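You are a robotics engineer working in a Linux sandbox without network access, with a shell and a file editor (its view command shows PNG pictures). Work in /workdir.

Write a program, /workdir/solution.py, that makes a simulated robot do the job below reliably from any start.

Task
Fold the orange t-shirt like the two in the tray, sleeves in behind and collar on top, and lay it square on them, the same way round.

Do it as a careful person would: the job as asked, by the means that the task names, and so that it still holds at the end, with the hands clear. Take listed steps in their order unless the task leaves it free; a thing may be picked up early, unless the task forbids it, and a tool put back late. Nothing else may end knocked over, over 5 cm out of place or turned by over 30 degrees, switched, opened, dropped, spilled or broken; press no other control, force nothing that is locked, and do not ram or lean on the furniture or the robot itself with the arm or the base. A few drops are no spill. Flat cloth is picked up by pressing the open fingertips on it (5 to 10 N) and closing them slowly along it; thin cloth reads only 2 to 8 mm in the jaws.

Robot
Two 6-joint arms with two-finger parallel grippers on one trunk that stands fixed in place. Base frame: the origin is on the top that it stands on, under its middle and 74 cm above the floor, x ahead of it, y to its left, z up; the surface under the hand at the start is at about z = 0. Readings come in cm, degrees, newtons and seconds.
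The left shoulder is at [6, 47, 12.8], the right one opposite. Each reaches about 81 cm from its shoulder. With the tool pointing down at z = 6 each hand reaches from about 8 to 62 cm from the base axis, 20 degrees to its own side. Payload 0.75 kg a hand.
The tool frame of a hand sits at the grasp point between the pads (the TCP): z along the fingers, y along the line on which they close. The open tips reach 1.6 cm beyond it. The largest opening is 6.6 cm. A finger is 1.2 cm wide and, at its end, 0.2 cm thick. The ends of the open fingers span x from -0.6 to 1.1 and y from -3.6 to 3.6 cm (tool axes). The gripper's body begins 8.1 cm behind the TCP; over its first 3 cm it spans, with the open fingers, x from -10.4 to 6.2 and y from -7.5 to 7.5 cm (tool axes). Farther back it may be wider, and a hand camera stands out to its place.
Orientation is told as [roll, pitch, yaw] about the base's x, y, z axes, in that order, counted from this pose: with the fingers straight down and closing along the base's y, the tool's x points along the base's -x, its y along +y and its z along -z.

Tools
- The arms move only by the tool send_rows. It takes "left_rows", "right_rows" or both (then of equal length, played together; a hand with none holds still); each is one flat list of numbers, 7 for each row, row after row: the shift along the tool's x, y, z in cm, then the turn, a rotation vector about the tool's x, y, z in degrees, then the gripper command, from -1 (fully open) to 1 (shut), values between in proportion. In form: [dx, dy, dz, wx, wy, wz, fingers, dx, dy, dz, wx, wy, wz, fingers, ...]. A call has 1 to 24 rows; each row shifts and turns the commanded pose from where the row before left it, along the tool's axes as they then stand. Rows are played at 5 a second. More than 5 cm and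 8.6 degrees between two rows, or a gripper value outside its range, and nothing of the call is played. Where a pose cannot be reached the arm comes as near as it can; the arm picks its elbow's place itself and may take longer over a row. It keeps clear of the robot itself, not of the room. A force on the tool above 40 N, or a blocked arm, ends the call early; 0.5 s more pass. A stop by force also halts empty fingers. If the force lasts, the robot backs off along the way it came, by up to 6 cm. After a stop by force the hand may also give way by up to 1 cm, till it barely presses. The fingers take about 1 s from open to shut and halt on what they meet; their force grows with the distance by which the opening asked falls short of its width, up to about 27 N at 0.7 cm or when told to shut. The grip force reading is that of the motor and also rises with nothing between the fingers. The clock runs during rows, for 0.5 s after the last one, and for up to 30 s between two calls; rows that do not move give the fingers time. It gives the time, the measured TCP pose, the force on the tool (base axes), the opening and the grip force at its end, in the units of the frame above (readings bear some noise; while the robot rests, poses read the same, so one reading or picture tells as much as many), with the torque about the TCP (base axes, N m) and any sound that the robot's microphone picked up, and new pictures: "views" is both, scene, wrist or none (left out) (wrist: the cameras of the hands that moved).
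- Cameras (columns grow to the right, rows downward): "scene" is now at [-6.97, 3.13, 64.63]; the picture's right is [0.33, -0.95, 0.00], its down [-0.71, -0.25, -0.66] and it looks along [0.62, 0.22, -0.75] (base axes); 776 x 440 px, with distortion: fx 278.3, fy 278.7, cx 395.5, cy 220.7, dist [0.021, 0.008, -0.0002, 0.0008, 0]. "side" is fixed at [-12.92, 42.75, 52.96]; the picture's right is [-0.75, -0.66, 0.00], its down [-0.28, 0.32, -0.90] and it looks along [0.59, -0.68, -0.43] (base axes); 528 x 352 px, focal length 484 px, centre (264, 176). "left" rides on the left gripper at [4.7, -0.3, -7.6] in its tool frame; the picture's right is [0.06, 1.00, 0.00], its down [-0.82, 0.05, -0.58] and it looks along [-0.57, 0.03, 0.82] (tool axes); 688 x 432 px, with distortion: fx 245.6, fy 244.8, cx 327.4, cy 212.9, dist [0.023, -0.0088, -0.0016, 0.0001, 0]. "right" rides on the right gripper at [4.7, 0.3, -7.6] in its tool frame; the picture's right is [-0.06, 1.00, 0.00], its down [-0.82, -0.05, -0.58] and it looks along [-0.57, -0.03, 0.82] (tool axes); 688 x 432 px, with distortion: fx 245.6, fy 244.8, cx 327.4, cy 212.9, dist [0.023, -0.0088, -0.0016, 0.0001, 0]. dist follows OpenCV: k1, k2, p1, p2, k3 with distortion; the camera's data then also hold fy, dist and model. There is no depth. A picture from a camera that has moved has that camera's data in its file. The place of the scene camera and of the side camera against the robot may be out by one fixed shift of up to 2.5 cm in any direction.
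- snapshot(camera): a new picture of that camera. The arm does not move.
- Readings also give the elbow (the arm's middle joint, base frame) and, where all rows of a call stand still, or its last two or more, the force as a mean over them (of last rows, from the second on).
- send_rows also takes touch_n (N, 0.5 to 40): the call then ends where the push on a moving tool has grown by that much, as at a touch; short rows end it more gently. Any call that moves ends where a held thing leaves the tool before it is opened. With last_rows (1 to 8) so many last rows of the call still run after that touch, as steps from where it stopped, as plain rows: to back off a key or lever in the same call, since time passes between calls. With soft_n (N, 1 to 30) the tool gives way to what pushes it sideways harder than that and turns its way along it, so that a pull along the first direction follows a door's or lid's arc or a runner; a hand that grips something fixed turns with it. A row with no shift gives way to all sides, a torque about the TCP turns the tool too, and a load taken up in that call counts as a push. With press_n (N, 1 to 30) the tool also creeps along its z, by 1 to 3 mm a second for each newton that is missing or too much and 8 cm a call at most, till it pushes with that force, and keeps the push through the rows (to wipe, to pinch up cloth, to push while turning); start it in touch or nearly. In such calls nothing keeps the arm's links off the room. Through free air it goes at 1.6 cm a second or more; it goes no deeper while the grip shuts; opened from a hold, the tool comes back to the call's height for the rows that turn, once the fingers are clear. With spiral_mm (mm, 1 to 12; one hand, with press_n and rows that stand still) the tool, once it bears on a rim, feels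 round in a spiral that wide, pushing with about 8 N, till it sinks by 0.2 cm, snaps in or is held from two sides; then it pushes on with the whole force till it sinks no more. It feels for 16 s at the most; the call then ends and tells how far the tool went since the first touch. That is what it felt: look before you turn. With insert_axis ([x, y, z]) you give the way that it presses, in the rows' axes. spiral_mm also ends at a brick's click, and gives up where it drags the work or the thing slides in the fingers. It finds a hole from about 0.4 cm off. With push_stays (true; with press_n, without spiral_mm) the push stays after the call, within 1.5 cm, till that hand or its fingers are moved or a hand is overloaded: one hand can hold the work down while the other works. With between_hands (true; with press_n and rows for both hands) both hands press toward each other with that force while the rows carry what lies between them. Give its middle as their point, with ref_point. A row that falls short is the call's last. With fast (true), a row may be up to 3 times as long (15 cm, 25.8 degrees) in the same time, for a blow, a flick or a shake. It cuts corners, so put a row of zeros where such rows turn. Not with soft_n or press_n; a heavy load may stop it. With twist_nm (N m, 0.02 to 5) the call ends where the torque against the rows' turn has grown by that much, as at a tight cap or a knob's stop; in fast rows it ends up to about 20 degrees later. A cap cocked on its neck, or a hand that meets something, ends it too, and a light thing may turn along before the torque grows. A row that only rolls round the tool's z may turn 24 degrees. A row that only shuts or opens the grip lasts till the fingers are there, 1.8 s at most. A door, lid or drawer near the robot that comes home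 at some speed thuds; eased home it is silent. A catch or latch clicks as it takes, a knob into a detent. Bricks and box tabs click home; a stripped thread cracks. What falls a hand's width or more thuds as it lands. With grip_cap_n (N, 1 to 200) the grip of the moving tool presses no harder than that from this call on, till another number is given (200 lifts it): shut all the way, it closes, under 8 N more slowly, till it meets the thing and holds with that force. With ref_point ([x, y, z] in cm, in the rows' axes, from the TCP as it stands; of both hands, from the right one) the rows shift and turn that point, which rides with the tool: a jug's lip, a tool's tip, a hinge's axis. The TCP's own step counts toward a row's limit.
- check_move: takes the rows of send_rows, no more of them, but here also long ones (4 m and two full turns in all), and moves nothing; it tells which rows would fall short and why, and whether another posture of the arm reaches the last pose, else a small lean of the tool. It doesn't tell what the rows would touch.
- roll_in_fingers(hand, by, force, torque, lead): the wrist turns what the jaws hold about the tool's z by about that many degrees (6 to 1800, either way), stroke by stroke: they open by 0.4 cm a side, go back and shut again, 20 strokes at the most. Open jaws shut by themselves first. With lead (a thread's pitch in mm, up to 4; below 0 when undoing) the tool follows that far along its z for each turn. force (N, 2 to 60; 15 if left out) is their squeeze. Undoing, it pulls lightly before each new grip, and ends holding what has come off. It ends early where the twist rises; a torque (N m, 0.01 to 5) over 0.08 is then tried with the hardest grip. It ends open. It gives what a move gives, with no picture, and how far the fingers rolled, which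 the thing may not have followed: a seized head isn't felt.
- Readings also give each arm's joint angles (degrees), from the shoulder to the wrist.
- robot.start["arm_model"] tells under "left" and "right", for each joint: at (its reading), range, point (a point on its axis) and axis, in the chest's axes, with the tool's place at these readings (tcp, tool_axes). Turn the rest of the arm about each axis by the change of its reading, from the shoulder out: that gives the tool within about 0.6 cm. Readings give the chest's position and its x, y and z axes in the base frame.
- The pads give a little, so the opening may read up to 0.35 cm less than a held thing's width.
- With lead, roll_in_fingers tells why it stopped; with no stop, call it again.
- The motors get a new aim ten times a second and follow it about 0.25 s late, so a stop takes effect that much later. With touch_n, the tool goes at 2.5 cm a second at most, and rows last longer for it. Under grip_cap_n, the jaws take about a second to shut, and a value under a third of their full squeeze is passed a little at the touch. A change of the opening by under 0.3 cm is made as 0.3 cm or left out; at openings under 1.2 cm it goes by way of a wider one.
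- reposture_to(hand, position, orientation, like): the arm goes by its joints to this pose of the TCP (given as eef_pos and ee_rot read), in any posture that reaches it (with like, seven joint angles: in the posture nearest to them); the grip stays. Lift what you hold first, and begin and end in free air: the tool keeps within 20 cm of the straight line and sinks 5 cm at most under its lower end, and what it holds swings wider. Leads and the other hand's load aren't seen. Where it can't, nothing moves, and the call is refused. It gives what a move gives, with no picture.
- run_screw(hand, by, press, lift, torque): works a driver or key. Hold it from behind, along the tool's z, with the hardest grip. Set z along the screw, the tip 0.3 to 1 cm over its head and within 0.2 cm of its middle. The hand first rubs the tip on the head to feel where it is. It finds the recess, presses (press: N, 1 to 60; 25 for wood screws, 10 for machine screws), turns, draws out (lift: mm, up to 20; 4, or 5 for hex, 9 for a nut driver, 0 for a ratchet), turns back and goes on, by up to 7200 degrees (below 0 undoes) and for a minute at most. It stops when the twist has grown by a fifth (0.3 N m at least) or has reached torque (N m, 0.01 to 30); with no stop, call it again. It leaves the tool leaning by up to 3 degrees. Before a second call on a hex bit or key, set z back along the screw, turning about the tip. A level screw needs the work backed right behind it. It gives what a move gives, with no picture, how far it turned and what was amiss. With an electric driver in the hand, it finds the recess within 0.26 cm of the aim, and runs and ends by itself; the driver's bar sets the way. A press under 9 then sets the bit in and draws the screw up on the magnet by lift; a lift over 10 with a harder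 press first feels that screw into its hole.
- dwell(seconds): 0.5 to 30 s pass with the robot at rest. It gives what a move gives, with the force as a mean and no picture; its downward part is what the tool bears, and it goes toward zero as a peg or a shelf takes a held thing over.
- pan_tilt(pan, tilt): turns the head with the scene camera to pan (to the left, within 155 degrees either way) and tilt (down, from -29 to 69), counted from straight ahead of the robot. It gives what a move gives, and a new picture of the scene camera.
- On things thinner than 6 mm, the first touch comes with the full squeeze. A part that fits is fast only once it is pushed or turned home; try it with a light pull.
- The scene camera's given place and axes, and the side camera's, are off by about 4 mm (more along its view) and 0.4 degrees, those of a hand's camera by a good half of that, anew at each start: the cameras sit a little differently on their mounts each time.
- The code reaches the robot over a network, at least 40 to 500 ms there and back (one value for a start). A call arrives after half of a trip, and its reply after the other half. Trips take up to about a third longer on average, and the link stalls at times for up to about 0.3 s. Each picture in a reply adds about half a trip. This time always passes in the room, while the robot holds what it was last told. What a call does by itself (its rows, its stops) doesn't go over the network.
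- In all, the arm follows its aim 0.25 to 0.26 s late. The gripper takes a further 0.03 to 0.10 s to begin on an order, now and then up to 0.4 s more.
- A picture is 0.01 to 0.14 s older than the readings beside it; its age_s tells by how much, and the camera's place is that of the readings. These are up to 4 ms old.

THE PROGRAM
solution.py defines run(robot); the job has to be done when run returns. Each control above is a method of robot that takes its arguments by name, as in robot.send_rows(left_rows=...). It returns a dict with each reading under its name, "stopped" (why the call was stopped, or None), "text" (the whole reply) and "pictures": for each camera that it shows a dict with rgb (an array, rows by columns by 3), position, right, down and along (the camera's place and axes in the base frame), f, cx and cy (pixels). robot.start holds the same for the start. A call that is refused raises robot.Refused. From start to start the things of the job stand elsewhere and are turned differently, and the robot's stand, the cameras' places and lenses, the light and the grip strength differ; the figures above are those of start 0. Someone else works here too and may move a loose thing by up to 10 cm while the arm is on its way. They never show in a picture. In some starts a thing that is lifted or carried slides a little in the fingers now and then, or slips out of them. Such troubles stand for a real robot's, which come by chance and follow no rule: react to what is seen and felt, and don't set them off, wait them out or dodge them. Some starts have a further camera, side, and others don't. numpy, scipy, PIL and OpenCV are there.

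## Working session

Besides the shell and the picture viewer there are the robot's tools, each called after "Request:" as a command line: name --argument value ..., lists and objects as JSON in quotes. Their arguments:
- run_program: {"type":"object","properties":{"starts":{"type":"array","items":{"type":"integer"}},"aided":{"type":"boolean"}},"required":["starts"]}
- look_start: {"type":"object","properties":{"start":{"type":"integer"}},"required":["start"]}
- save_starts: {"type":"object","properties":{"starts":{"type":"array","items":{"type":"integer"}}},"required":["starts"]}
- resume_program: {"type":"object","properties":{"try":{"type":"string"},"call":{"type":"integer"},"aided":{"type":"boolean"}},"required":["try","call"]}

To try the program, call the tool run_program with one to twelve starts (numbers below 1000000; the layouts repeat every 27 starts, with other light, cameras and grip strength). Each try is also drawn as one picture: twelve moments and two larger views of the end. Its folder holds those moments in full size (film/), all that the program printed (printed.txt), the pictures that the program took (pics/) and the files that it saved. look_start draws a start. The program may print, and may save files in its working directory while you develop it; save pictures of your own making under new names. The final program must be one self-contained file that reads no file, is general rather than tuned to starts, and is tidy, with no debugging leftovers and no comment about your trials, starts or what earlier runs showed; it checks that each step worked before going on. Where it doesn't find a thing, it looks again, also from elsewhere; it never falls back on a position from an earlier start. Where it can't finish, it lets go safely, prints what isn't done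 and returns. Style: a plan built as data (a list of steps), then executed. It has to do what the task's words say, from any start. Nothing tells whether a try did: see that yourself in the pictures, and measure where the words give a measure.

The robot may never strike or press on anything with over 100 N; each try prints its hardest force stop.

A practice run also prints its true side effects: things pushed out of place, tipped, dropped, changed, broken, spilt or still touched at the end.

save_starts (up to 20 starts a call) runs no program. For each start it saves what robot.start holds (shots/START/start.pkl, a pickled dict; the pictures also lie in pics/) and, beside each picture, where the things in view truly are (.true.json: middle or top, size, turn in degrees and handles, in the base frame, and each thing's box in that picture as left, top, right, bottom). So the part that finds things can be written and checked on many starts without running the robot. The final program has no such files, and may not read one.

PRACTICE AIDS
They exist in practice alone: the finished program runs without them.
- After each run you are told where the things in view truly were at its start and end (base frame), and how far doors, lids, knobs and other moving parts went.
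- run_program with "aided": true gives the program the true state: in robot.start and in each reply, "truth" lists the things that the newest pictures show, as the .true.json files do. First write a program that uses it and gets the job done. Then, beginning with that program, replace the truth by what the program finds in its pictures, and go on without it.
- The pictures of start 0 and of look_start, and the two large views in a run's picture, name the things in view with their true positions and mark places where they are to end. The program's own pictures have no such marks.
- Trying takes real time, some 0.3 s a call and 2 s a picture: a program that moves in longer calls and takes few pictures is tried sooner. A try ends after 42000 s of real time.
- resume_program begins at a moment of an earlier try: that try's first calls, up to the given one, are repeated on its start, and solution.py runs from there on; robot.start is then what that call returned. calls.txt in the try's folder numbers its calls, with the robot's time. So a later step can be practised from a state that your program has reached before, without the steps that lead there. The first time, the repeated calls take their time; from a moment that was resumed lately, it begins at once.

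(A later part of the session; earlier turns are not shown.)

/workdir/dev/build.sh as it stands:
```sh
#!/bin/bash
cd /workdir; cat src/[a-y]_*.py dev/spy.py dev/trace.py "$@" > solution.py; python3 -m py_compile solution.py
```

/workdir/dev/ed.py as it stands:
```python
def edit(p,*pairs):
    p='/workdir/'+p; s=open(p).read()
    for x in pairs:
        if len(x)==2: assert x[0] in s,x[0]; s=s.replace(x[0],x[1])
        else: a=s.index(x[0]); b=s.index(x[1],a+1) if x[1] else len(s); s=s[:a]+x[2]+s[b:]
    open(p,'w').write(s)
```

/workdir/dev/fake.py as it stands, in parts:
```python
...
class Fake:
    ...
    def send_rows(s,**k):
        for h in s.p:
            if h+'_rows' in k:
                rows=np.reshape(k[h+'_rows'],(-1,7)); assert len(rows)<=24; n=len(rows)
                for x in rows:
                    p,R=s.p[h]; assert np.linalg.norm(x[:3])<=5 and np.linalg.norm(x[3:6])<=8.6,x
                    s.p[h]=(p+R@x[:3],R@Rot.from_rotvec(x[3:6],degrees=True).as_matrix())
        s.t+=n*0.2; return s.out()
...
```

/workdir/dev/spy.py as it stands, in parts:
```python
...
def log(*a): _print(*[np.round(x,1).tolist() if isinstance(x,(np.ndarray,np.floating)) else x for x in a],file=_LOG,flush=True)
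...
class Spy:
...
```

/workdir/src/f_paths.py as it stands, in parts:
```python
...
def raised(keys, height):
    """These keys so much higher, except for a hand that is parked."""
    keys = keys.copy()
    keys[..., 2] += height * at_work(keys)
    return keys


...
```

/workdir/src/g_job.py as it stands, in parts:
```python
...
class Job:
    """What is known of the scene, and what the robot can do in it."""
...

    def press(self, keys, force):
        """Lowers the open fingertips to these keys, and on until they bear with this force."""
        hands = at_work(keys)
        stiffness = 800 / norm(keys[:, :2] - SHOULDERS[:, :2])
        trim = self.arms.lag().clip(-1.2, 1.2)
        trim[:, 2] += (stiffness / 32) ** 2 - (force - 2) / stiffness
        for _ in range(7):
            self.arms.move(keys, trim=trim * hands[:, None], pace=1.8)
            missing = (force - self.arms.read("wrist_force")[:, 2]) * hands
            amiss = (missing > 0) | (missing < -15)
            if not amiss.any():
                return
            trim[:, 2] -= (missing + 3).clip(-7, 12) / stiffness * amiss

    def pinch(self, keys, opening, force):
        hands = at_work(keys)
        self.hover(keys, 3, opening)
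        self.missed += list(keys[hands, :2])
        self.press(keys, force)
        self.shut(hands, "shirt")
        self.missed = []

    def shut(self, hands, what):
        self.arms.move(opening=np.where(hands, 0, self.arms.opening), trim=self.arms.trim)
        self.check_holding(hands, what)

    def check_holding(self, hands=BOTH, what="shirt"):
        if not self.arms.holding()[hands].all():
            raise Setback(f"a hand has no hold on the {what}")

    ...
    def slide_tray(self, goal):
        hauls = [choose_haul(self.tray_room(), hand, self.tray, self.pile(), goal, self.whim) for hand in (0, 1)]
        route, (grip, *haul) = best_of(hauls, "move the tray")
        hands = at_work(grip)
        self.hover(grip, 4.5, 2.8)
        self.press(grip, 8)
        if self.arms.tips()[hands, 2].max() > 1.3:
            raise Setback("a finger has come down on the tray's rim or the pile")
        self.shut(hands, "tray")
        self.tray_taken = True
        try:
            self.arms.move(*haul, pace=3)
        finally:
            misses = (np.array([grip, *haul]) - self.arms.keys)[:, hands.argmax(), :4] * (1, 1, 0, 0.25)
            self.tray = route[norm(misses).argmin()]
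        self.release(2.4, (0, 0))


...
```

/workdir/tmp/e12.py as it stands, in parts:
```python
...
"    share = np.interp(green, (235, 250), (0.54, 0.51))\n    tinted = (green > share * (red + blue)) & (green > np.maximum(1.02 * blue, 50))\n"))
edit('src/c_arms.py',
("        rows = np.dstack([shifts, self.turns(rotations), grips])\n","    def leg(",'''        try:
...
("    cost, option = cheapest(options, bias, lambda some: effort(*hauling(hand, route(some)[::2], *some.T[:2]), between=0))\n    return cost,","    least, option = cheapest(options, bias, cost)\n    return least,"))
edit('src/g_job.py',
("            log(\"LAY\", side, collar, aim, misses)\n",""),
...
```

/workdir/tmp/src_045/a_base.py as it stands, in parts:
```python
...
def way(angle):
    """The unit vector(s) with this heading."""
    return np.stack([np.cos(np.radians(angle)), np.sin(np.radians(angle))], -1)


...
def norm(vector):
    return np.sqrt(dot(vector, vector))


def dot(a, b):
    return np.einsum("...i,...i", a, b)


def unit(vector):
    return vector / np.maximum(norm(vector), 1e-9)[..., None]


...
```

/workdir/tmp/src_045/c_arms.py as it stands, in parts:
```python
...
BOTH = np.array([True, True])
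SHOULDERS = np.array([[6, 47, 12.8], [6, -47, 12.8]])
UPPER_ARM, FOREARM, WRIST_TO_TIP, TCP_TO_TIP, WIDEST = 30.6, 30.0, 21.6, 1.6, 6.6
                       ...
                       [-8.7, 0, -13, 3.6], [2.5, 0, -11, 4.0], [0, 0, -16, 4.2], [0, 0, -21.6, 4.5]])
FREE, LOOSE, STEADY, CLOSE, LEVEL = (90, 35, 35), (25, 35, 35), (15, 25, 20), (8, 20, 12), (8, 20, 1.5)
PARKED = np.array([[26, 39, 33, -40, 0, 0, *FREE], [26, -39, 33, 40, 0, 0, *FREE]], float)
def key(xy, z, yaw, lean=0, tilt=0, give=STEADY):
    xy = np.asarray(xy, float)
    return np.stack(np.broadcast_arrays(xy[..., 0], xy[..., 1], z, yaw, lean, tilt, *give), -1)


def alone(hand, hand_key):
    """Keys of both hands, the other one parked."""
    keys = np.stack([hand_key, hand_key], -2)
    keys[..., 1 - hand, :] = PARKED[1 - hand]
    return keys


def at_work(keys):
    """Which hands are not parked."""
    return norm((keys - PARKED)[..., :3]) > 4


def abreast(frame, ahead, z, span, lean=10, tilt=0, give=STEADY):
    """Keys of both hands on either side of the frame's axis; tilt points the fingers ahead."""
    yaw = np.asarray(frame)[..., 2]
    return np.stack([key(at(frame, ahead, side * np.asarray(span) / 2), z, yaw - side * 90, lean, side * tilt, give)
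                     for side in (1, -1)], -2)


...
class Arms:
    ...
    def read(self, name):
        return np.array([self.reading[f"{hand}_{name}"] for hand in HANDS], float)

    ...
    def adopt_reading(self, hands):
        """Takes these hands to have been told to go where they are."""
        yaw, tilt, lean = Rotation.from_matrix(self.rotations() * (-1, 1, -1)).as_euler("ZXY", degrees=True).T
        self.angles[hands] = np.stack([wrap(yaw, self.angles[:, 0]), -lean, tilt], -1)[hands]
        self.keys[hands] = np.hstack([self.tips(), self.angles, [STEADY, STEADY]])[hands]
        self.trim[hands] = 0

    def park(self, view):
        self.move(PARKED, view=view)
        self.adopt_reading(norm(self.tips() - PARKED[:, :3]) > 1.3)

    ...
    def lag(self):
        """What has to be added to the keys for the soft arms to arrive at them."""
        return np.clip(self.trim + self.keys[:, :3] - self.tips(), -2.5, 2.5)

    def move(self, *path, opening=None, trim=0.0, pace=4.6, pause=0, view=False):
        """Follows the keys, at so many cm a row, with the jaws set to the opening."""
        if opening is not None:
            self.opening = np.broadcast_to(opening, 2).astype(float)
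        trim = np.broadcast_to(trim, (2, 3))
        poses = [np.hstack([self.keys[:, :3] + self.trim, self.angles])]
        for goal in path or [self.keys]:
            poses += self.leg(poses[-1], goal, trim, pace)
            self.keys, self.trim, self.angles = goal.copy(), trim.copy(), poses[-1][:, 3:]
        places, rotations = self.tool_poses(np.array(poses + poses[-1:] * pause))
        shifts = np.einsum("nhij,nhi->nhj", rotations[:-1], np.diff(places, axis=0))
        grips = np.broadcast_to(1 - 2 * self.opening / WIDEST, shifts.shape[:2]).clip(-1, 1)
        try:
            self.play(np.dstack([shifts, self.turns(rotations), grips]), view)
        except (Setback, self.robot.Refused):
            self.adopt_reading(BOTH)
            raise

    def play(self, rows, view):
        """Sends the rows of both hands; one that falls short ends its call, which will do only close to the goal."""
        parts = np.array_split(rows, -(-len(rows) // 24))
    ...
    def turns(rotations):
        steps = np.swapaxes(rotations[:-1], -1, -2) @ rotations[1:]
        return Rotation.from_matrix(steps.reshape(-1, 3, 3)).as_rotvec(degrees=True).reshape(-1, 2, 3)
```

Request:
run_program --starts '[5,422]' --aided true

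```text
start 5: the program ran to its end; ended at 82 s after 58 calls; force stops 4, the hardest at 51 N; side effects: none; picture: runs/047_start5/film.png
truly, at the start (base frame, cm): orange t-shirt middle [38.2, 10.7, 3.4], its own corners (two of the hem, then the upper outer ends) [[40.7, 15.0, 0.1], [39.6, 8.5, 0.1], [39.7, 1.3, 0.1], [35.5, 18.1, 0.1]], the middle of its top edge [38.9, 7.4, 6.2], 18% lying open; folded green t-shirt middle [39.9, 44.2, 3.5], turned 90.0 degrees; folded blue t-shirt middle [38.9, 44.3, 1.4], turned 87.0 degrees; ironing tray middle [40.6, 43.8, 0.7], turned 89.0 degrees
truly, at the end (base frame, cm): orange t-shirt middle [38.2, 10.7, 3.4], its own corners (two of the hem, then the upper outer ends) [[40.7, 15.0, 0.1], [39.6, 8.5, 0.1], [39.7, 1.3, 0.1], [35.5, 18.1, 0.1]], the middle of its top edge [38.9, 7.4, 6.2], 18% lying open; folded green t-shirt middle [39.9, 44.2, 3.5], turned 90.0 degrees; folded blue t-shirt middle [38.9, 44.3, 1.4], turned 87.0 degrees; ironing tray middle [40.6, 43.8, 0.7], turned 89.0 degrees

start 422: the program ran to its end; ended at 87 s after 59 calls; force stops 12, the hardest at 77 N; side effects: none; picture: runs/047_start422/film.png
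truly, at the start (base frame, cm): orange t-shirt middle [37.2, -8.1, 3.4], its own corners (two of the hem, then the upper outer ends) [[37.2, -3.0, 0.1], [39.5, -9.3, 0.1], [43.3, -15.3, 0.1], [31.1, -3.0, 0.1]], the middle of its top edge [39.5, -10.5, 6.2], 18% lying open; folded green t-shirt middle [38.5, 32.0, 3.5], turned 96.0 degrees; folded blue t-shirt middle [37.3, 31.3, 1.4], turned 94.0 degrees; ironing tray middle [39.2, 31.6, 0.7], turned 95.0 degrees
truly, at the end (base frame, cm): orange t-shirt middle [37.2, -8.1, 3.4], its own corners (two of the hem, then the upper outer ends) [[37.2, -3.0, 0.1], [39.5, -9.3, 0.1], [43.3, -15.3, 0.1], [31.1, -3.0, 0.1]], the middle of its top edge [39.5, -10.5, 6.2], 18% lying open; folded green t-shirt middle [38.5, 32.0, 3.5], turned 96.0 degrees; folded blue t-shirt middle [37.3, 31.3, 1.4], turned 94.0 degrees; ironing tray middle [39.2, 31.6, 0.7], turned 95.0 degrees
```

```bash
cd /workdir; for s in 5 422; do awk '/>>>/{printf "\n%s: ",$2; next} {for(i=1;i<=NF;i++){ if($i ~ /^F-?[0-9]/) {split($(i-1),a,","); printf "%s@%s ",$i,a[3]} if($i=="limit") printf "STOP%s ",$(i+2)}}' runs/047_start$s/log.txt; done
```

```text
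fast: F3@3.6 F4@0.5 F18@0.3 F-1@0.3 STOP50 F0@0.3 
slow: F4@3.4 F3@0.5 F12@0.3 F26@0.3 F-1@0.3 STOP50 F4@0.3 
lift: F4@3.4 F4@0.6 F13@0.3 F24@0.3 F0@0.3 STOP51 F-0@0.3 
fast: F4@3.4 F3@0.5 F16@0.3 F1@0.3 STOP46 F-1@0.3 
slow: F3@3.5 F4@0.5 F17@0.3 F17@0.3 F-0@0.3 
lift: F4@3.5 F4@0.4 F24@0.3 F17@0.3 F12@0.4 
fast: F4@3.4 F20@0.3 F12@0.3 F0@0.3 
slow: F4@3.2 F16@0.3 F10@0.3 F-0@0.3 
lift: F3@3.5 F20@0.3 F13@0.3 F-1@0.3 
fast: F3@3.4 F18@0.3 F10@0.3 F0@0.3 
slow: F2@3.2 F14@0.3 F17@0.3 F15@0.4 F0@0.4 
lift: F3@3.3 F16@0.3 F8@0.3 F0@0.3 
fast: F3@3.5 F4@0.6 F16@0.3 F2@0.2 STOP67 F3@0.3 
slow: F4@3.4 F5@0.6 F13@0.3 F18@0.3 F10@0.2 STOP53 F3@0.3 
lift: F4@3.6 F4@0.5 F15@0.3 F1@0.2 STOP74 F1@0.3 
fast: F3@3.5 F4@0.5 F16@0.2 F2@0.3 STOP72 F3@0.3 
slow: F4@3.4 F5@0.6 F14@0.3 F17@0.3 F0@0.2 STOP52 F7@0.3 
lift: F4@3.5 F4@0.6 F15@0.3 F1@0.2 STOP77 F3@0.3 
fast: F3@3.3 F14@0.2 F16@0.2 F1@0.2 STOP63 F1@0.3 
slow: F4@3.5 F16@0.3 F10@0.2 STOP50 F2@0.2 
lift: F4@3.7 F20@0.2 F2@0.2 STOP58 F2@0.2 
fast: F4@3.6 F18@0.2 F1@0.2 STOP57 F-1@0.3 
slow: F4@3.4 F10@0.2 F21@0.2 F6@0.2 STOP52 F3@0.2 
lift: F3@3.7 F18@0.3 F2@0.2 STOP55 F2@0.2 
```

```bash
cd /workdir; grep -B1 limit runs/047_start422/log.txt | cut -c1-120 | head -40; python3 - <<'E'
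import sys; sys.path.insert(0,'dev')
from ed import edit
edit('src/c_arms.py',
('''        grips = np.broadcast_to(1 - 2 * self.opening / WIDEST, shifts.shape[:2]).clip(-1, 1)
        try:
            self.play(np.dstack([shifts, self.turns(rotations), grips]), view)
        except (Setback, self.robot.Refused):
            self.adopt_reading(BOTH)
            raise

    def play(self, rows, view):
''','''        self.play(np.dstack([shifts, self.turns(rotations)]), self.opening, view)

    def shut(self, hands):
        """Shuts these hands, slowly at first, since a fingertip that catches on the table wedges the arm."""
        openings = (self.opening - np.outer(SHUTTING, hands)).clip(0)
        self.opening = openings[-1]
        self.play(np.zeros((len(openings), 2, 6)), openings)

    def play(self, steps, openings, view=False):
        grips = np.broadcast_to(1 - 2 * openings / WIDEST, steps.shape[:2]).clip(-1, 1)
        try:
            self.send(np.dstack([steps, grips]), view)
        except (Setback, self.robot.Refused):
            self.adopt_reading(BOTH)
            raise

    def send(self, rows, view):
'''),
('''FREE, LOOSE, STEADY''','''SHUTTING = (0.35, 0.7, 1.05, 1.4, WIDEST)
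FREE, LOOSE, STEADY'''))
E
cat > dev/x47.py <<'E'
def run(robot):
    r=Spy(robot); job=Job(r); job.arms.park(False); a=job.arms
    for xy,yaw in (((7.5,-22.1),11),((6.8,-15),2),((25,-25),-41),((30,-15),-37)):
      for mode in ('ease9','ease16','soft'):
        keys=alone(1,key(xy,0,yaw,10,0,LEVEL)); log('>>>',mode)
        try:
            a.move(raised(keys,8),raised(keys,3),opening=4); job.press(keys,9 if mode=='ease9' else 16)
            if mode=='soft':
                rows=np.zeros((1,7)); rows[:,6]=1; a.reading=r.send_rows(right_rows=rows.ravel().tolist(),soft_n=20); a.adopt_reading(BOTH)
            else: a.shut(at_work(keys))
        except Setback as e: a.adopt_reading(BOTH)
        a.move(opening=4,trim=a.trim)
E
dev/build.sh dev/x47.py
```

```text
4 press.play t=8.0 |r 7.5,-22.0,0.3 F16 w4.06
5 play t=9.2 |r 7.6,-22.8,0.2 F2 w3.07 !! stopped in row 1 (right hand): the force on the tool passed its limit at 67 N 
--
10 press.play t=15.9 |r 7.5,-22.0,0.3 F18 w4.03
11 play t=17.7 |r 7.6,-22.7,0.2 F10 w2.53 !! stopped in row 3 (right hand): the force on the tool passed its limit at 53
--
15 press.play t=23.3 |r 7.4,-22.0,0.3 F15 w4.1
16 play t=24.6 |r 7.6,-23.0,0.2 F1 w2.82 !! stopped in row 1 (right hand): the force on the tool passed its limit at 74 
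--
20 press.play t=30.4 |r 7.5,-22.0,0.2 F16 w4.06
21 play t=31.6 |r 7.6,-22.9,0.3 F2 w3.17 !! stopped in row 1 (right hand): the force on the tool passed its limit at 72 
--
26 press.play t=38.3 |r 7.5,-21.9,0.3 F17 w4.03
27 play t=39.8 |r 7.6,-22.3,0.2 F0 w3.3 !! stopped in row 2 (right hand): the force on the tool passed its limit at 52 N
--
31 press.play t=45.5 |r 7.5,-22.0,0.3 F15 w4.06
32 play t=46.7 |r 7.5,-23.1,0.2 F1 w2.59 !! stopped in row 1 (right hand): the force on the tool passed its limit at 77 
--
36 press.play t=52.4 |r 6.8,-14.9,0.2 F16 w4.06
37 play t=53.7 |r 6.8,-15.9,0.2 F1 w1.73 !! stopped in row 1 (right hand): the force on the tool passed its limit at 63 
--
40 press.play t=58.1 |r 6.8,-14.8,0.3 F16 w4.03
41 play t=60.1 |r 6.8,-16.0,0.2 F10 w1.66 !! stopped in row 5 (right hand): the force on the tool passed its limit at 50
--
44 press.play t=65.0 |r 6.7,-14.9,0.2 F20 w4.06
45 play t=66.3 |r 6.6,-15.4,0.2 F2 w1.38 !! stopped in row 1 (right hand): the force on the tool passed its limit at 58 
--
48 press.play t=70.6 |r 6.8,-15.1,0.2 F18 w4.06
49 play t=72.0 |r 6.4,-15.5,0.2 F1 w1.82 !! stopped in row 1 (right hand): the force on the tool passed its limit at 57 
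--
53 press.play t=77.6 |r 7.1,-15.1,0.2 F21 w4.1
54 play t=79.4 |r 7.1,-16.0,0.2 F6 w2.11 !! stopped in row 4 (right hand): the force on the tool passed its limit at 52 
--
57 press.play t=84.0 |r 6.8,-14.8,0.3 F18 w4.06
58 play t=85.3 |r 6.4,-15.1,0.2 F2 w2.11 !! stopped in row 1 (right hand): the force on the tool passed its limit at 55 
```

Request:
run_program --starts '[422]' --aided true

```text
start 422: the program ran to its end; ended at 94 s after 58 calls; force stops 9, the hardest at 78 N; side effects: wash tee is still touched; picture: runs/048_start422/film.png
truly, at the start (base frame, cm): orange t-shirt middle [37.2, -8.1, 3.4], its own corners (two of the hem, then the upper outer ends) [[37.2, -3.0, 0.1], [39.5, -9.3, 0.1], [43.3, -15.3, 0.1], [31.1, -3.0, 0.1]], the middle of its top edge [39.5, -10.5, 6.2], 18% lying open; folded green t-shirt middle [38.5, 32.0, 3.5], turned 96.0 degrees; folded blue t-shirt middle [37.3, 31.3, 1.4], turned 94.0 degrees; ironing tray middle [39.2, 31.6, 0.7], turned 95.0 degrees
truly, at the end (base frame, cm): orange t-shirt middle [36.6, -8.3, 2.5], its own corners (two of the hem, then the upper outer ends) [[37.2, -3.0, 0.1], [39.5, -9.3, 0.1], [43.3, -15.3, 0.1], [28.8, -2.1, 0.1]], the middle of its top edge [39.2, -13.3, 3.6], 22% lying open; folded green t-shirt middle [38.5, 32.0, 3.5], turned 96.0 degrees; folded blue t-shirt middle [37.3, 31.3, 1.4], turned 94.0 degrees; ironing tray middle [39.2, 31.6, 0.7], turned 95.0 degrees
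```

```bash
cd /workdir; for s in 422; do awk '/>>>/{printf "\n%s: ",$2; next} {for(i=1;i<=NF;i++){ if($i ~ /^F-?[0-9]/) {split($(i-1),a,","); printf "%s %s@%s %s | ",$3,$i,a[3],$(i+1)} if($i=="limit") printf "STOP%s ",$(i+2)}}' runs/048_start$s/log.txt; done
```

```text
ease9: t=5.5 F3@3.5 w4.0 | t=6.9 F4@0.8 w4.0 | t=8.0 F5@0.5 w4.0 | t=9.1 F13@0.3 w4.03 | t=11.4 F2@0.3 w2.5 | STOP73 t=12.8 F3@0.3 w3.94 | 
ease16: t=14.6 F2@3.4 w3.97 | t=16.0 F5@0.5 w3.97 | t=17.1 F16@0.3 w4.03 | t=19.6 F1@0.2 w2.75 | STOP78 t=21.0 F0@0.3 w3.97 | 
soft: t=22.8 F4@3.4 w3.97 | t=24.1 F4@0.6 w3.97 | t=25.2 F14@0.3 w4.0 | t=26.3 F16@0.3 w4.0 | t=27.6 F1@0.2 w2.85 | STOP76 t=28.9 F1@0.3 w4.03 | 
ease9: t=31.0 F4@3.5 w4.03 | t=32.4 F4@0.3 w4.03 | t=33.5 F21@0.2 w4.1 | t=35.4 F1@0.2 w1.63 | STOP63 t=36.7 F1@0.2 w4.0 | 
ease16: t=38.5 F4@3.5 w4.0 | t=39.9 F14@0.3 w4.03 | t=41.0 F22@0.3 w4.06 | t=43.4 F1@0.2 w2.5 | STOP63 t=44.7 F1@0.3 w4.03 | 
soft: t=46.5 F4@3.5 w4.06 | t=47.9 F18@0.2 w4.1 | t=49.1 F5@0.2 w2.34 | STOP65 t=50.5 F2@0.2 w3.9 | 
ease9: t=53.1 F4@3.7 w3.94 | t=54.4 F4@0.5 w3.94 | t=55.5 F14@0.3 w4.0 | t=58.1 F1@0.3 w0.0 | STOP61 t=59.4 F1@0.3 w4.0 | 
ease16: t=61.2 F5@3.5 w4.0 | t=62.6 F19@0.3 w4.06 | t=65.0 F-0@0.3 w2.5 | STOP60 t=66.3 F0@0.4 w4.0 | 
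soft: t=68.0 F4@3.4 w4.0 | t=69.4 F14@0.3 w4.03 | t=70.5 F21@0.3 w4.06 | t=71.8 F2@0.3 w2.85 | STOP60 t=73.1 F1@0.3 w3.97 | 
ease9: t=75.3 F4@3.6 w4.0 | t=76.6 F10@0.4 w3.97 | t=78.8 F11@0.3 w0.13 | t=80.3 F9@0.3 w3.9 | 
ease16: t=82.1 F3@3.5 w4.03 | t=83.7 F23@0.3 w4.13 | t=86.0 F15@0.3 w0.0 | t=87.5 F14@0.4 w3.87 | 
soft: t=89.3 F4@3.6 w4.0 | t=90.8 F20@0.3 w4.0 | t=92.5 F16@0.4 w0.35 | t=94.1 F12@0.3 w3.81 | 
```

```bash
cd /workdir; grep -o "stopped in row [0-9]*" runs/048_start422/log.txt | tr '\n' ';'; cat > dev/x47.py <<'E'
def run(robot):
    r=Spy(robot); job=Job(r); job.arms.park(False); a=job.arms
    for xy,yaw in (((7.5,-22.1),11),((6.8,-15),2),((25,-25),-41)):
      for mode in ('press9','press16','step'):
        keys=alone(1,key(xy,0,yaw,10,0,LEVEL)); log('>>>',mode)
        try:
            a.move(raised(keys,8),raised(keys,3),opening=4); job.press(keys,9 if mode!='press16' else 16)
            if mode!='step':
                rows=np.zeros((1,7)); rows[:,6]=1; a.reading=r.send_rows(right_rows=rows.ravel().tolist(),press_n=int(mode[5:])); open('text.txt','a').write(a.reading['text']+'\n\n')
                if a.reading['stopped']: a.adopt_reading(BOTH)
            else:
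                for o in (3.5,3,2.5,2,1.4,0):
                    trim=a.trim.copy(); trim[1,2]+=max(a.read('wrist_force')[1,2]-12,0)/50
                    a.move(opening=(4,o),trim=trim)
        except Setback as e: a.adopt_reading(BOTH)
        a.move(raised(keys,8),raised(keys,3),opening=4)
E
dev/build.sh dev/x47.py
```

```text
stopped in row 5;stopped in row 5;stopped in row 1;stopped in row 5;stopped in row 5;stopped in row 1;stopped in row 5;stopped in row 5;stopped in row 1;
```

Request:
run_program --starts '[422]' --aided true

```text
start 422: the program ran to its end; ended at 95 s after 64 calls; force stops 6, the hardest at 68 N; side effects: none; picture: runs/049_start422/film.png
truly, at the start (base frame, cm): orange t-shirt middle [37.2, -8.1, 3.4], its own corners (two of the hem, then the upper outer ends) [[37.2, -3.0, 0.1], [39.5, -9.3, 0.1], [43.3, -15.3, 0.1], [31.1, -3.0, 0.1]], the middle of its top edge [39.5, -10.5, 6.2], 18% lying open; folded green t-shirt middle [38.5, 32.0, 3.5], turned 96.0 degrees; folded blue t-shirt middle [37.3, 31.3, 1.4], turned 94.0 degrees; ironing tray middle [39.2, 31.6, 0.7], turned 95.0 degrees
truly, at the end (base frame, cm): orange t-shirt middle [37.2, -8.1, 3.4], its own corners (two of the hem, then the upper outer ends) [[37.2, -3.0, 0.1], [39.5, -9.3, 0.1], [43.3, -15.3, 0.1], [31.1, -3.0, 0.1]], the middle of its top edge [39.5, -10.5, 6.2], 18% lying open; folded green t-shirt middle [38.5, 32.0, 3.5], turned 96.0 degrees; folded blue t-shirt middle [37.3, 31.3, 1.4], turned 94.0 degrees; ironing tray middle [39.2, 31.6, 0.7], turned 95.0 degrees
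```

```bash
cd /workdir; for s in 422; do awk '/>>>/{printf "\n%s: ",$2; next} {for(i=1;i<=NF;i++){ if($i ~ /^F-?[0-9]/) {split($(i-1),a,","); printf "%s %s@%s,%s %s | ",$3,$i,a[2],a[3],$(i+1)} if($i=="limit") printf "STOP%s ",$(i+2)}}' runs/049_start$s/log.txt; done; head -32 runs/049_start422/text.txt | tail -18
```

```text
press9: t=5.6 F3@-21.9,3.6 w4.0 | t=6.9 F4@-22.0,0.8 w4.0 | t=8.0 F5@-22.0,0.4 w4.0 | t=9.1 F12@-22.0,0.3 w4.03 | t=10.4 F2@-22.8,0.2 w2.69 | STOP68 t=12.3 F4@-21.9,3.4 w4.0 | 
press16: t=14.1 F4@-21.9,3.4 w4.0 | t=15.5 F4@-22.0,0.5 w4.0 | t=16.6 F13@-21.9,0.3 w4.06 | t=17.7 F24@-21.9,0.3 w4.06 | t=18.8 F1@-22.5,0.2 w3.42 | STOP64 t=20.6 F3@-21.8,3.4 w4.03 | 
step: t=22.5 F5@-21.8,3.4 w4.03 | t=23.8 F5@-22.0,0.8 w4.03 | t=24.9 F5@-22.0,0.5 w4.03 | t=26.1 F4@-22.0,0.3 w4.03 | t=27.2 F16@-21.9,0.3 w4.06 | t=28.4 F28@-22.2,0.2 w3.65 | t=29.6 F19@-22.4,0.2 w3.1 | t=31.1 F18@-22.6,0.2 w2.69 | t=32.8 F15@-22.9,0.2 w2.18 | t=34.1 F0@-22.5,0.2 w1.38 | t=35.4 F-0@-22.5,0.2 w0.0 | t=37.2 F5@-21.8,3.5 w4.0 | 
press9: t=39.0 F4@-14.8,3.5 w4.0 | t=40.3 F12@-14.8,0.3 w4.03 | t=41.7 F1@-15.8,0.2 w1.5 | STOP52 t=43.5 F4@-15.0,3.7 w3.97 | 
press16: t=45.2 F3@-15.0,3.6 w3.97 | t=46.6 F15@-14.9,0.2 w4.03 | t=47.7 F24@-14.9,0.2 w4.06 | t=49.0 F1@-16.0,0.2 w1.98 | STOP59 t=50.8 F3@-14.6,3.6 w4.03 | 
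step: t=52.6 F4@-14.5,3.6 w4.03 | t=54.0 F7@-14.9,0.3 w4.03 | t=55.1 F16@-14.9,0.3 w4.1 | t=56.4 F20@-15.1,0.2 w3.65 | t=58.0 F21@-15.3,0.2 w3.23 | t=59.6 F17@-15.5,0.2 w2.75 | t=61.2 F18@-15.7,0.2 w2.3 | t=62.8 F-2@-15.4,0.2 w1.41 | t=64.2 F-0@-15.4,0.2 w0.0 | t=66.0 F3@-14.7,3.7 w4.0 | 
press9: t=68.5 F5@-24.6,3.5 w4.0 | t=69.9 F4@-24.9,0.5 w4.0 | t=71.1 F15@-24.9,0.3 w4.06 | t=72.3 F1@-25.6,0.2 w2.02 | STOP62 t=74.1 F4@-24.6,3.5 w3.97 | 
press16: t=75.9 F4@-24.6,3.5 w3.97 | t=77.3 F14@-24.9,0.3 w4.0 | t=78.4 F22@-24.9,0.3 w4.06 | t=79.6 F1@-25.6,0.3 w2.62 | STOP65 t=81.4 F4@-24.6,3.5 w3.97 | 
step: t=83.2 F4@-24.6,3.6 w3.97 | t=84.5 F2@-24.9,0.4 w3.97 | t=85.7 F19@-24.9,0.3 w4.03 | t=86.8 F25@-25.1,0.3 w3.68 | t=87.9 F21@-25.2,0.3 w3.14 | t=89.5 F18@-25.4,0.3 w2.75 | t=91.1 F2@-25.4,0.3 w2.05 | t=92.2 F1@-25.3,0.3 w1.44 | t=93.5 F0@-25.4,0.3 w0.0 | t=95.3 F4@-24.6,3.4 w4.0 | right_grasp_force: 0.1
right_joint angles: [95.8, -5.2, 0.0, 141.7, -15.6, 44.4, 95.9]
right_elbow: [5.68, -43.79, 43.2]
right joints allow a turn about the tool's z of: [80.0, -270.0]
chest position: [0.0, -0.01, 12.82]
chest axes: [[1.0, 0.0, 0.0], [0.0, 1.0, 0.0], [0.0, 0.0, 1.0]]
head pan, tilt: [-12.6, 46.5]
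stops so far: 1, the hardest at 68 N
stopped in row 1 (right hand): the force on the tool passed its limit at 68 N (the readings are from after the stop); the commanded pose is now the measured one

time_s: 18.8
left_eef_pos: [26.07, 39.01, 34.47]
left_ee_rot: [-0.1, 0.2, -40.0]
left_wrist_force: [-0.1, 0.5, 0.0]
left_torque: [-0.04, 0.05, -0.03]
left_gripper_width: 4.0
left_grasp_force: 0.1
left_joint angles: [21.7, -22.5, 0.0, 89.6, 0.0, 113.1, -18.3]
```

```bash
cd /workdir; cp tmp/src_045/c_arms.py src/c_arms.py; python3 - <<'E'
import sys; sys.path.insert(0,'dev')
from ed import edit
edit('src/c_arms.py',
('''    def move(self, *path, opening=None''','''    def press(self, keys, force):
        """Lowers the open fingertips to these keys, and on until they bear with this force."""
        hands = at_work(keys)
        trim = self.lag().clip(-1.2, 1.2)
        trim[:, 2] += (stiffness(keys) / 32) ** 2 - (force - 2) / stiffness(keys)
        for _ in range(7):
            self.move(keys, trim=trim * hands[:, None], pace=1.8)
            excess = self.read("wrist_force")[:, 2] - force
            amiss = hands & ((excess < 0) | (excess > 15))
            if not amiss.any():
                return
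            trim = self.trim_for(force, amiss)

    def trim_for(self, force, hands):
        """The trim with which these hands will bear with a little more than this force."""
        missing = (force + 3 - self.read("wrist_force")[:, 2]).clip(-7, 12)
        return self.trim - np.outer(hands * missing / stiffness(self.keys), (0, 0, 1))

    def shut(self, hands, force):
        """Shuts these hands; bit by bit if they close toward a near shoulder, where a fingertip can wedge the arm."""
        reach = self.keys[:, :2] - SHOULDERS[:, :2]
        slow = hands & ((42 - norm(reach)) * np.abs(dot(unit(reach), way(self.angles[:, 0] + 90))) > 4)
        while (slow & (self.opening > 0.7)).any():
            self.move(opening=np.maximum(self.opening - 0.5 * slow, 0.3), trim=self.trim_for(force, slow))
        self.move(opening=np.where(hands, 0, self.opening), trim=self.trim)

    def move(self, *path, opening=None'''),
('''def abreast(''','''def stiffness(keys):
    """By how many newtons each hand presses harder for a centimetre more."""
    return 800 / norm(keys[:, :2] - SHOULDERS[:, :2])


def abreast('''))
s=open('src/g_job.py').read()
a=s.index('    def press(self, keys, force):'); b=s.index('    def pinch(')
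s=s[:a]+s[b:]
a=s.index('    def shut(self, hands, what):'); b=s.index('    def check_holding(')
s=s[:a]+s[b:]
s=s.replace('''        self.press(keys, force)
        self.shut(hands, "shirt")
''','''        self.arms.press(keys, force)
        self.arms.shut(hands, force)
        self.check_holding(hands)
''').replace('self.press(grip, 8)','self.arms.press(grip, 8)').replace('''        self.shut(hands, "tray")
''','''        self.arms.shut(hands, 8)
        self.check_holding(hands, "tray")
''')
open('src/g_job.py','w').write(s)
E
cat > dev/x47.py <<'E'
def run(robot):
    r=Spy(robot); job=Job(r); job.arms.park(False); a=job.arms
    for xy,yaw in (((7.5,-22.1),11),((25,-25),-41),((7.5,-22.1),45),((7.5,-22.1),74),((14,-9),-12),((41,-30),-64),((14,-3),-10)):
      for force in (9,16) if yaw in (11,-41) else (9,):
        keys=alone(1,key(xy,0,yaw,10,0,LEVEL)); log('>>>',f'{xy[0]},{xy[1]},{yaw},{force}')
        try:
            a.move(raised(keys,12),raised(keys,3),opening=4); a.press(keys,force); a.shut(at_work(keys),force)
        except Setback as e: pass
        a.move(raised(keys,12),opening=4)
E
dev/build.sh dev/x47.py
```

```text
(no output)
```

Request:
run_program --starts '[422]' --aided true

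```text
start 422: the program ran to its end; ended at 122 s after 79 calls; force stops 4, the hardest at 49 N; side effects: none; picture: runs/050_start422/film.png
truly, at the start (base frame, cm): orange t-shirt middle [37.2, -8.1, 3.4], its own corners (two of the hem, then the upper outer ends) [[37.2, -3.0, 0.1], [39.5, -9.3, 0.1], [43.3, -15.3, 0.1], [31.1, -3.0, 0.1]], the middle of its top edge [39.5, -10.5, 6.2], 18% lying open; folded green t-shirt middle [38.5, 32.0, 3.5], turned 96.0 degrees; folded blue t-shirt middle [37.3, 31.3, 1.4], turned 94.0 degrees; ironing tray middle [39.2, 31.6, 0.7], turned 95.0 degrees
truly, at the end (base frame, cm): orange t-shirt middle [37.2, -8.1, 3.4], its own corners (two of the hem, then the upper outer ends) [[37.2, -3.0, 0.1], [39.5, -9.3, 0.1], [43.3, -15.3, 0.1], [31.1, -3.0, 0.1]], the middle of its top edge [39.5, -10.5, 6.2], 18% lying open; folded green t-shirt middle [38.5, 32.0, 3.5], turned 96.0 degrees; folded blue t-shirt middle [37.3, 31.3, 1.4], turned 94.0 degrees; ironing tray middle [39.2, 31.6, 0.7], turned 95.0 degrees
```

```bash
cd /workdir; for s in 422; do awk '/>>>/{printf "\n%s: ",$2; next} {for(i=1;i<=NF;i++){ if($i ~ /^F-?[0-9]/) {printf "%s %s | ",$i,$(i+1)} if($i=="limit") printf "STOP%s ",$(i+2)}}' runs/050_start$s/log.txt; done
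```

```text
7.5,-22.1,11,9: F3 w4.0 | F4 w4.0 | F5 w4.0 | F16 w4.06 | F22 w3.58 | F17 w3.14 | F19 w2.72 | F8 w2.14 | F2 w1.57 | F2 w0.96 | F14 w0.67 | F18 w0.0 | F-4 w4.0 | 
7.5,-22.1,11,16: F3 w4.0 | F4 w4.0 | F18 w4.06 | F33 w3.65 | F29 w3.26 | F23 w2.69 | F23 w2.27 | F20 w1.79 | F0 w0.9 | F7 w0.61 | F8 w0.0 | F-4 w4.0 | 
25,-25,-41,9: F4 w4.0 | F3 w4.0 | F18 w4.06 | F22 w3.62 | F17 w3.17 | F15 w2.69 | F13 w2.24 | F-0 w1.5 | F4 w1.02 | F14 w0.54 | F23 w0.0 | F-5 w4.0 | 
25,-25,-41,16: F3 w4.0 | F20 w4.06 | F24 w3.65 | F18 w3.2 | F21 w2.75 | F25 w2.24 | F-0 w1.7 | STOP49 F-4 w4.06 | 
7.5,-22.1,45,9: F4 w4.06 | F4 w4.06 | F5 w4.06 | F6 w4.06 | F19 w4.06 | F20 w3.58 | F11 w3.1 | F15 w2.69 | F14 w2.21 | F8 w1.63 | F1 w0.99 | F7 w0.61 | F21 w0.0 | F-5 w4.0 | 
7.5,-22.1,74,9: F4 w4.0 | F4 w4.0 | F5 w4.0 | F4 w4.0 | F10 w4.0 | F1 w1.15 | STOP48 F-5 w3.97 | 
14,-9,-12,9: F3 w3.97 | F16 w4.03 | F-1 w1.76 | STOP45 F-4 w4.0 | 
41,-30,-64,9: F2 w4.0 | F17 w4.06 | F-2 w1.92 | STOP49 F-4 w4.03 | 
14,-3,-10,9: F3 w4.03 | F13 w4.06 | F12 w0.0 | F-4 w4.0 | 
```

```bash
cd /workdir && ls && ls src dev tmp | head -120 && wc -l src/*.py
```

```text
__pycache__
dev
pics
runs
shots
solution.py
src
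start0
tmp
dev:
alarms.py
bright.py
build.sh
c1.py
cam.py
cl.py
common.py
dry.py
e1.py
e10.py
e11.py
e12.py
e2.py
e3.py
e4.py
e5.py
e6.py
e7.py
e8.py
e9.py
ed.py
fake.py
firsts.py
halves.py
hauls.py
hfit.py
insp.py
jobat.py
judge.py
layfit.py
lays.py
lays2.py
lg.py
lib0.py
lib1.py
lib2.py
look0.py
mont.py
moved.py
ms.py
packets.py
piles.py
rel.py
res.py
seen.py
seq.py
spy.py
story.py
sum.py
trace.py
track.py
vt.py
x33.py
x34.py
x46.py
x47.py
zst.py

src:
a_base.py
b_view.py
c_arms.py
d_scene.py
e_cloth.py
f_paths.py
g_job.py

tmp:
a.png
a.py
al.py
b.png
clean.py
cloths.pkl
dry.py
e1.py
e10.py
e11.py
e12.py
e2.py
e3.py
e4.py
e5.py
e6.py
e7.py
e8.py
e9.py
f175.py
first.py
fitcol.py
ik.py
inc.py
jam.py
l3.py
lays.pkl
ly.py
ly2.py
m.png
m0.png
m1.png
m2.png
m27.png
m34.png
map.py
masks.py
p13.py
park.py
pl.py
pv.py
pv2.py
q1.py
r.py
rec.pkl
sd.py
src_033
src_034
src_039
src_043
src_044
   97 src/a_base.py
  149 src/b_view.py
  267 src/c_arms.py
   88 src/d_scene.py
  208 src/e_cloth.py
  217 src/f_paths.py
  436 src/g_job.py
 1462 total
```

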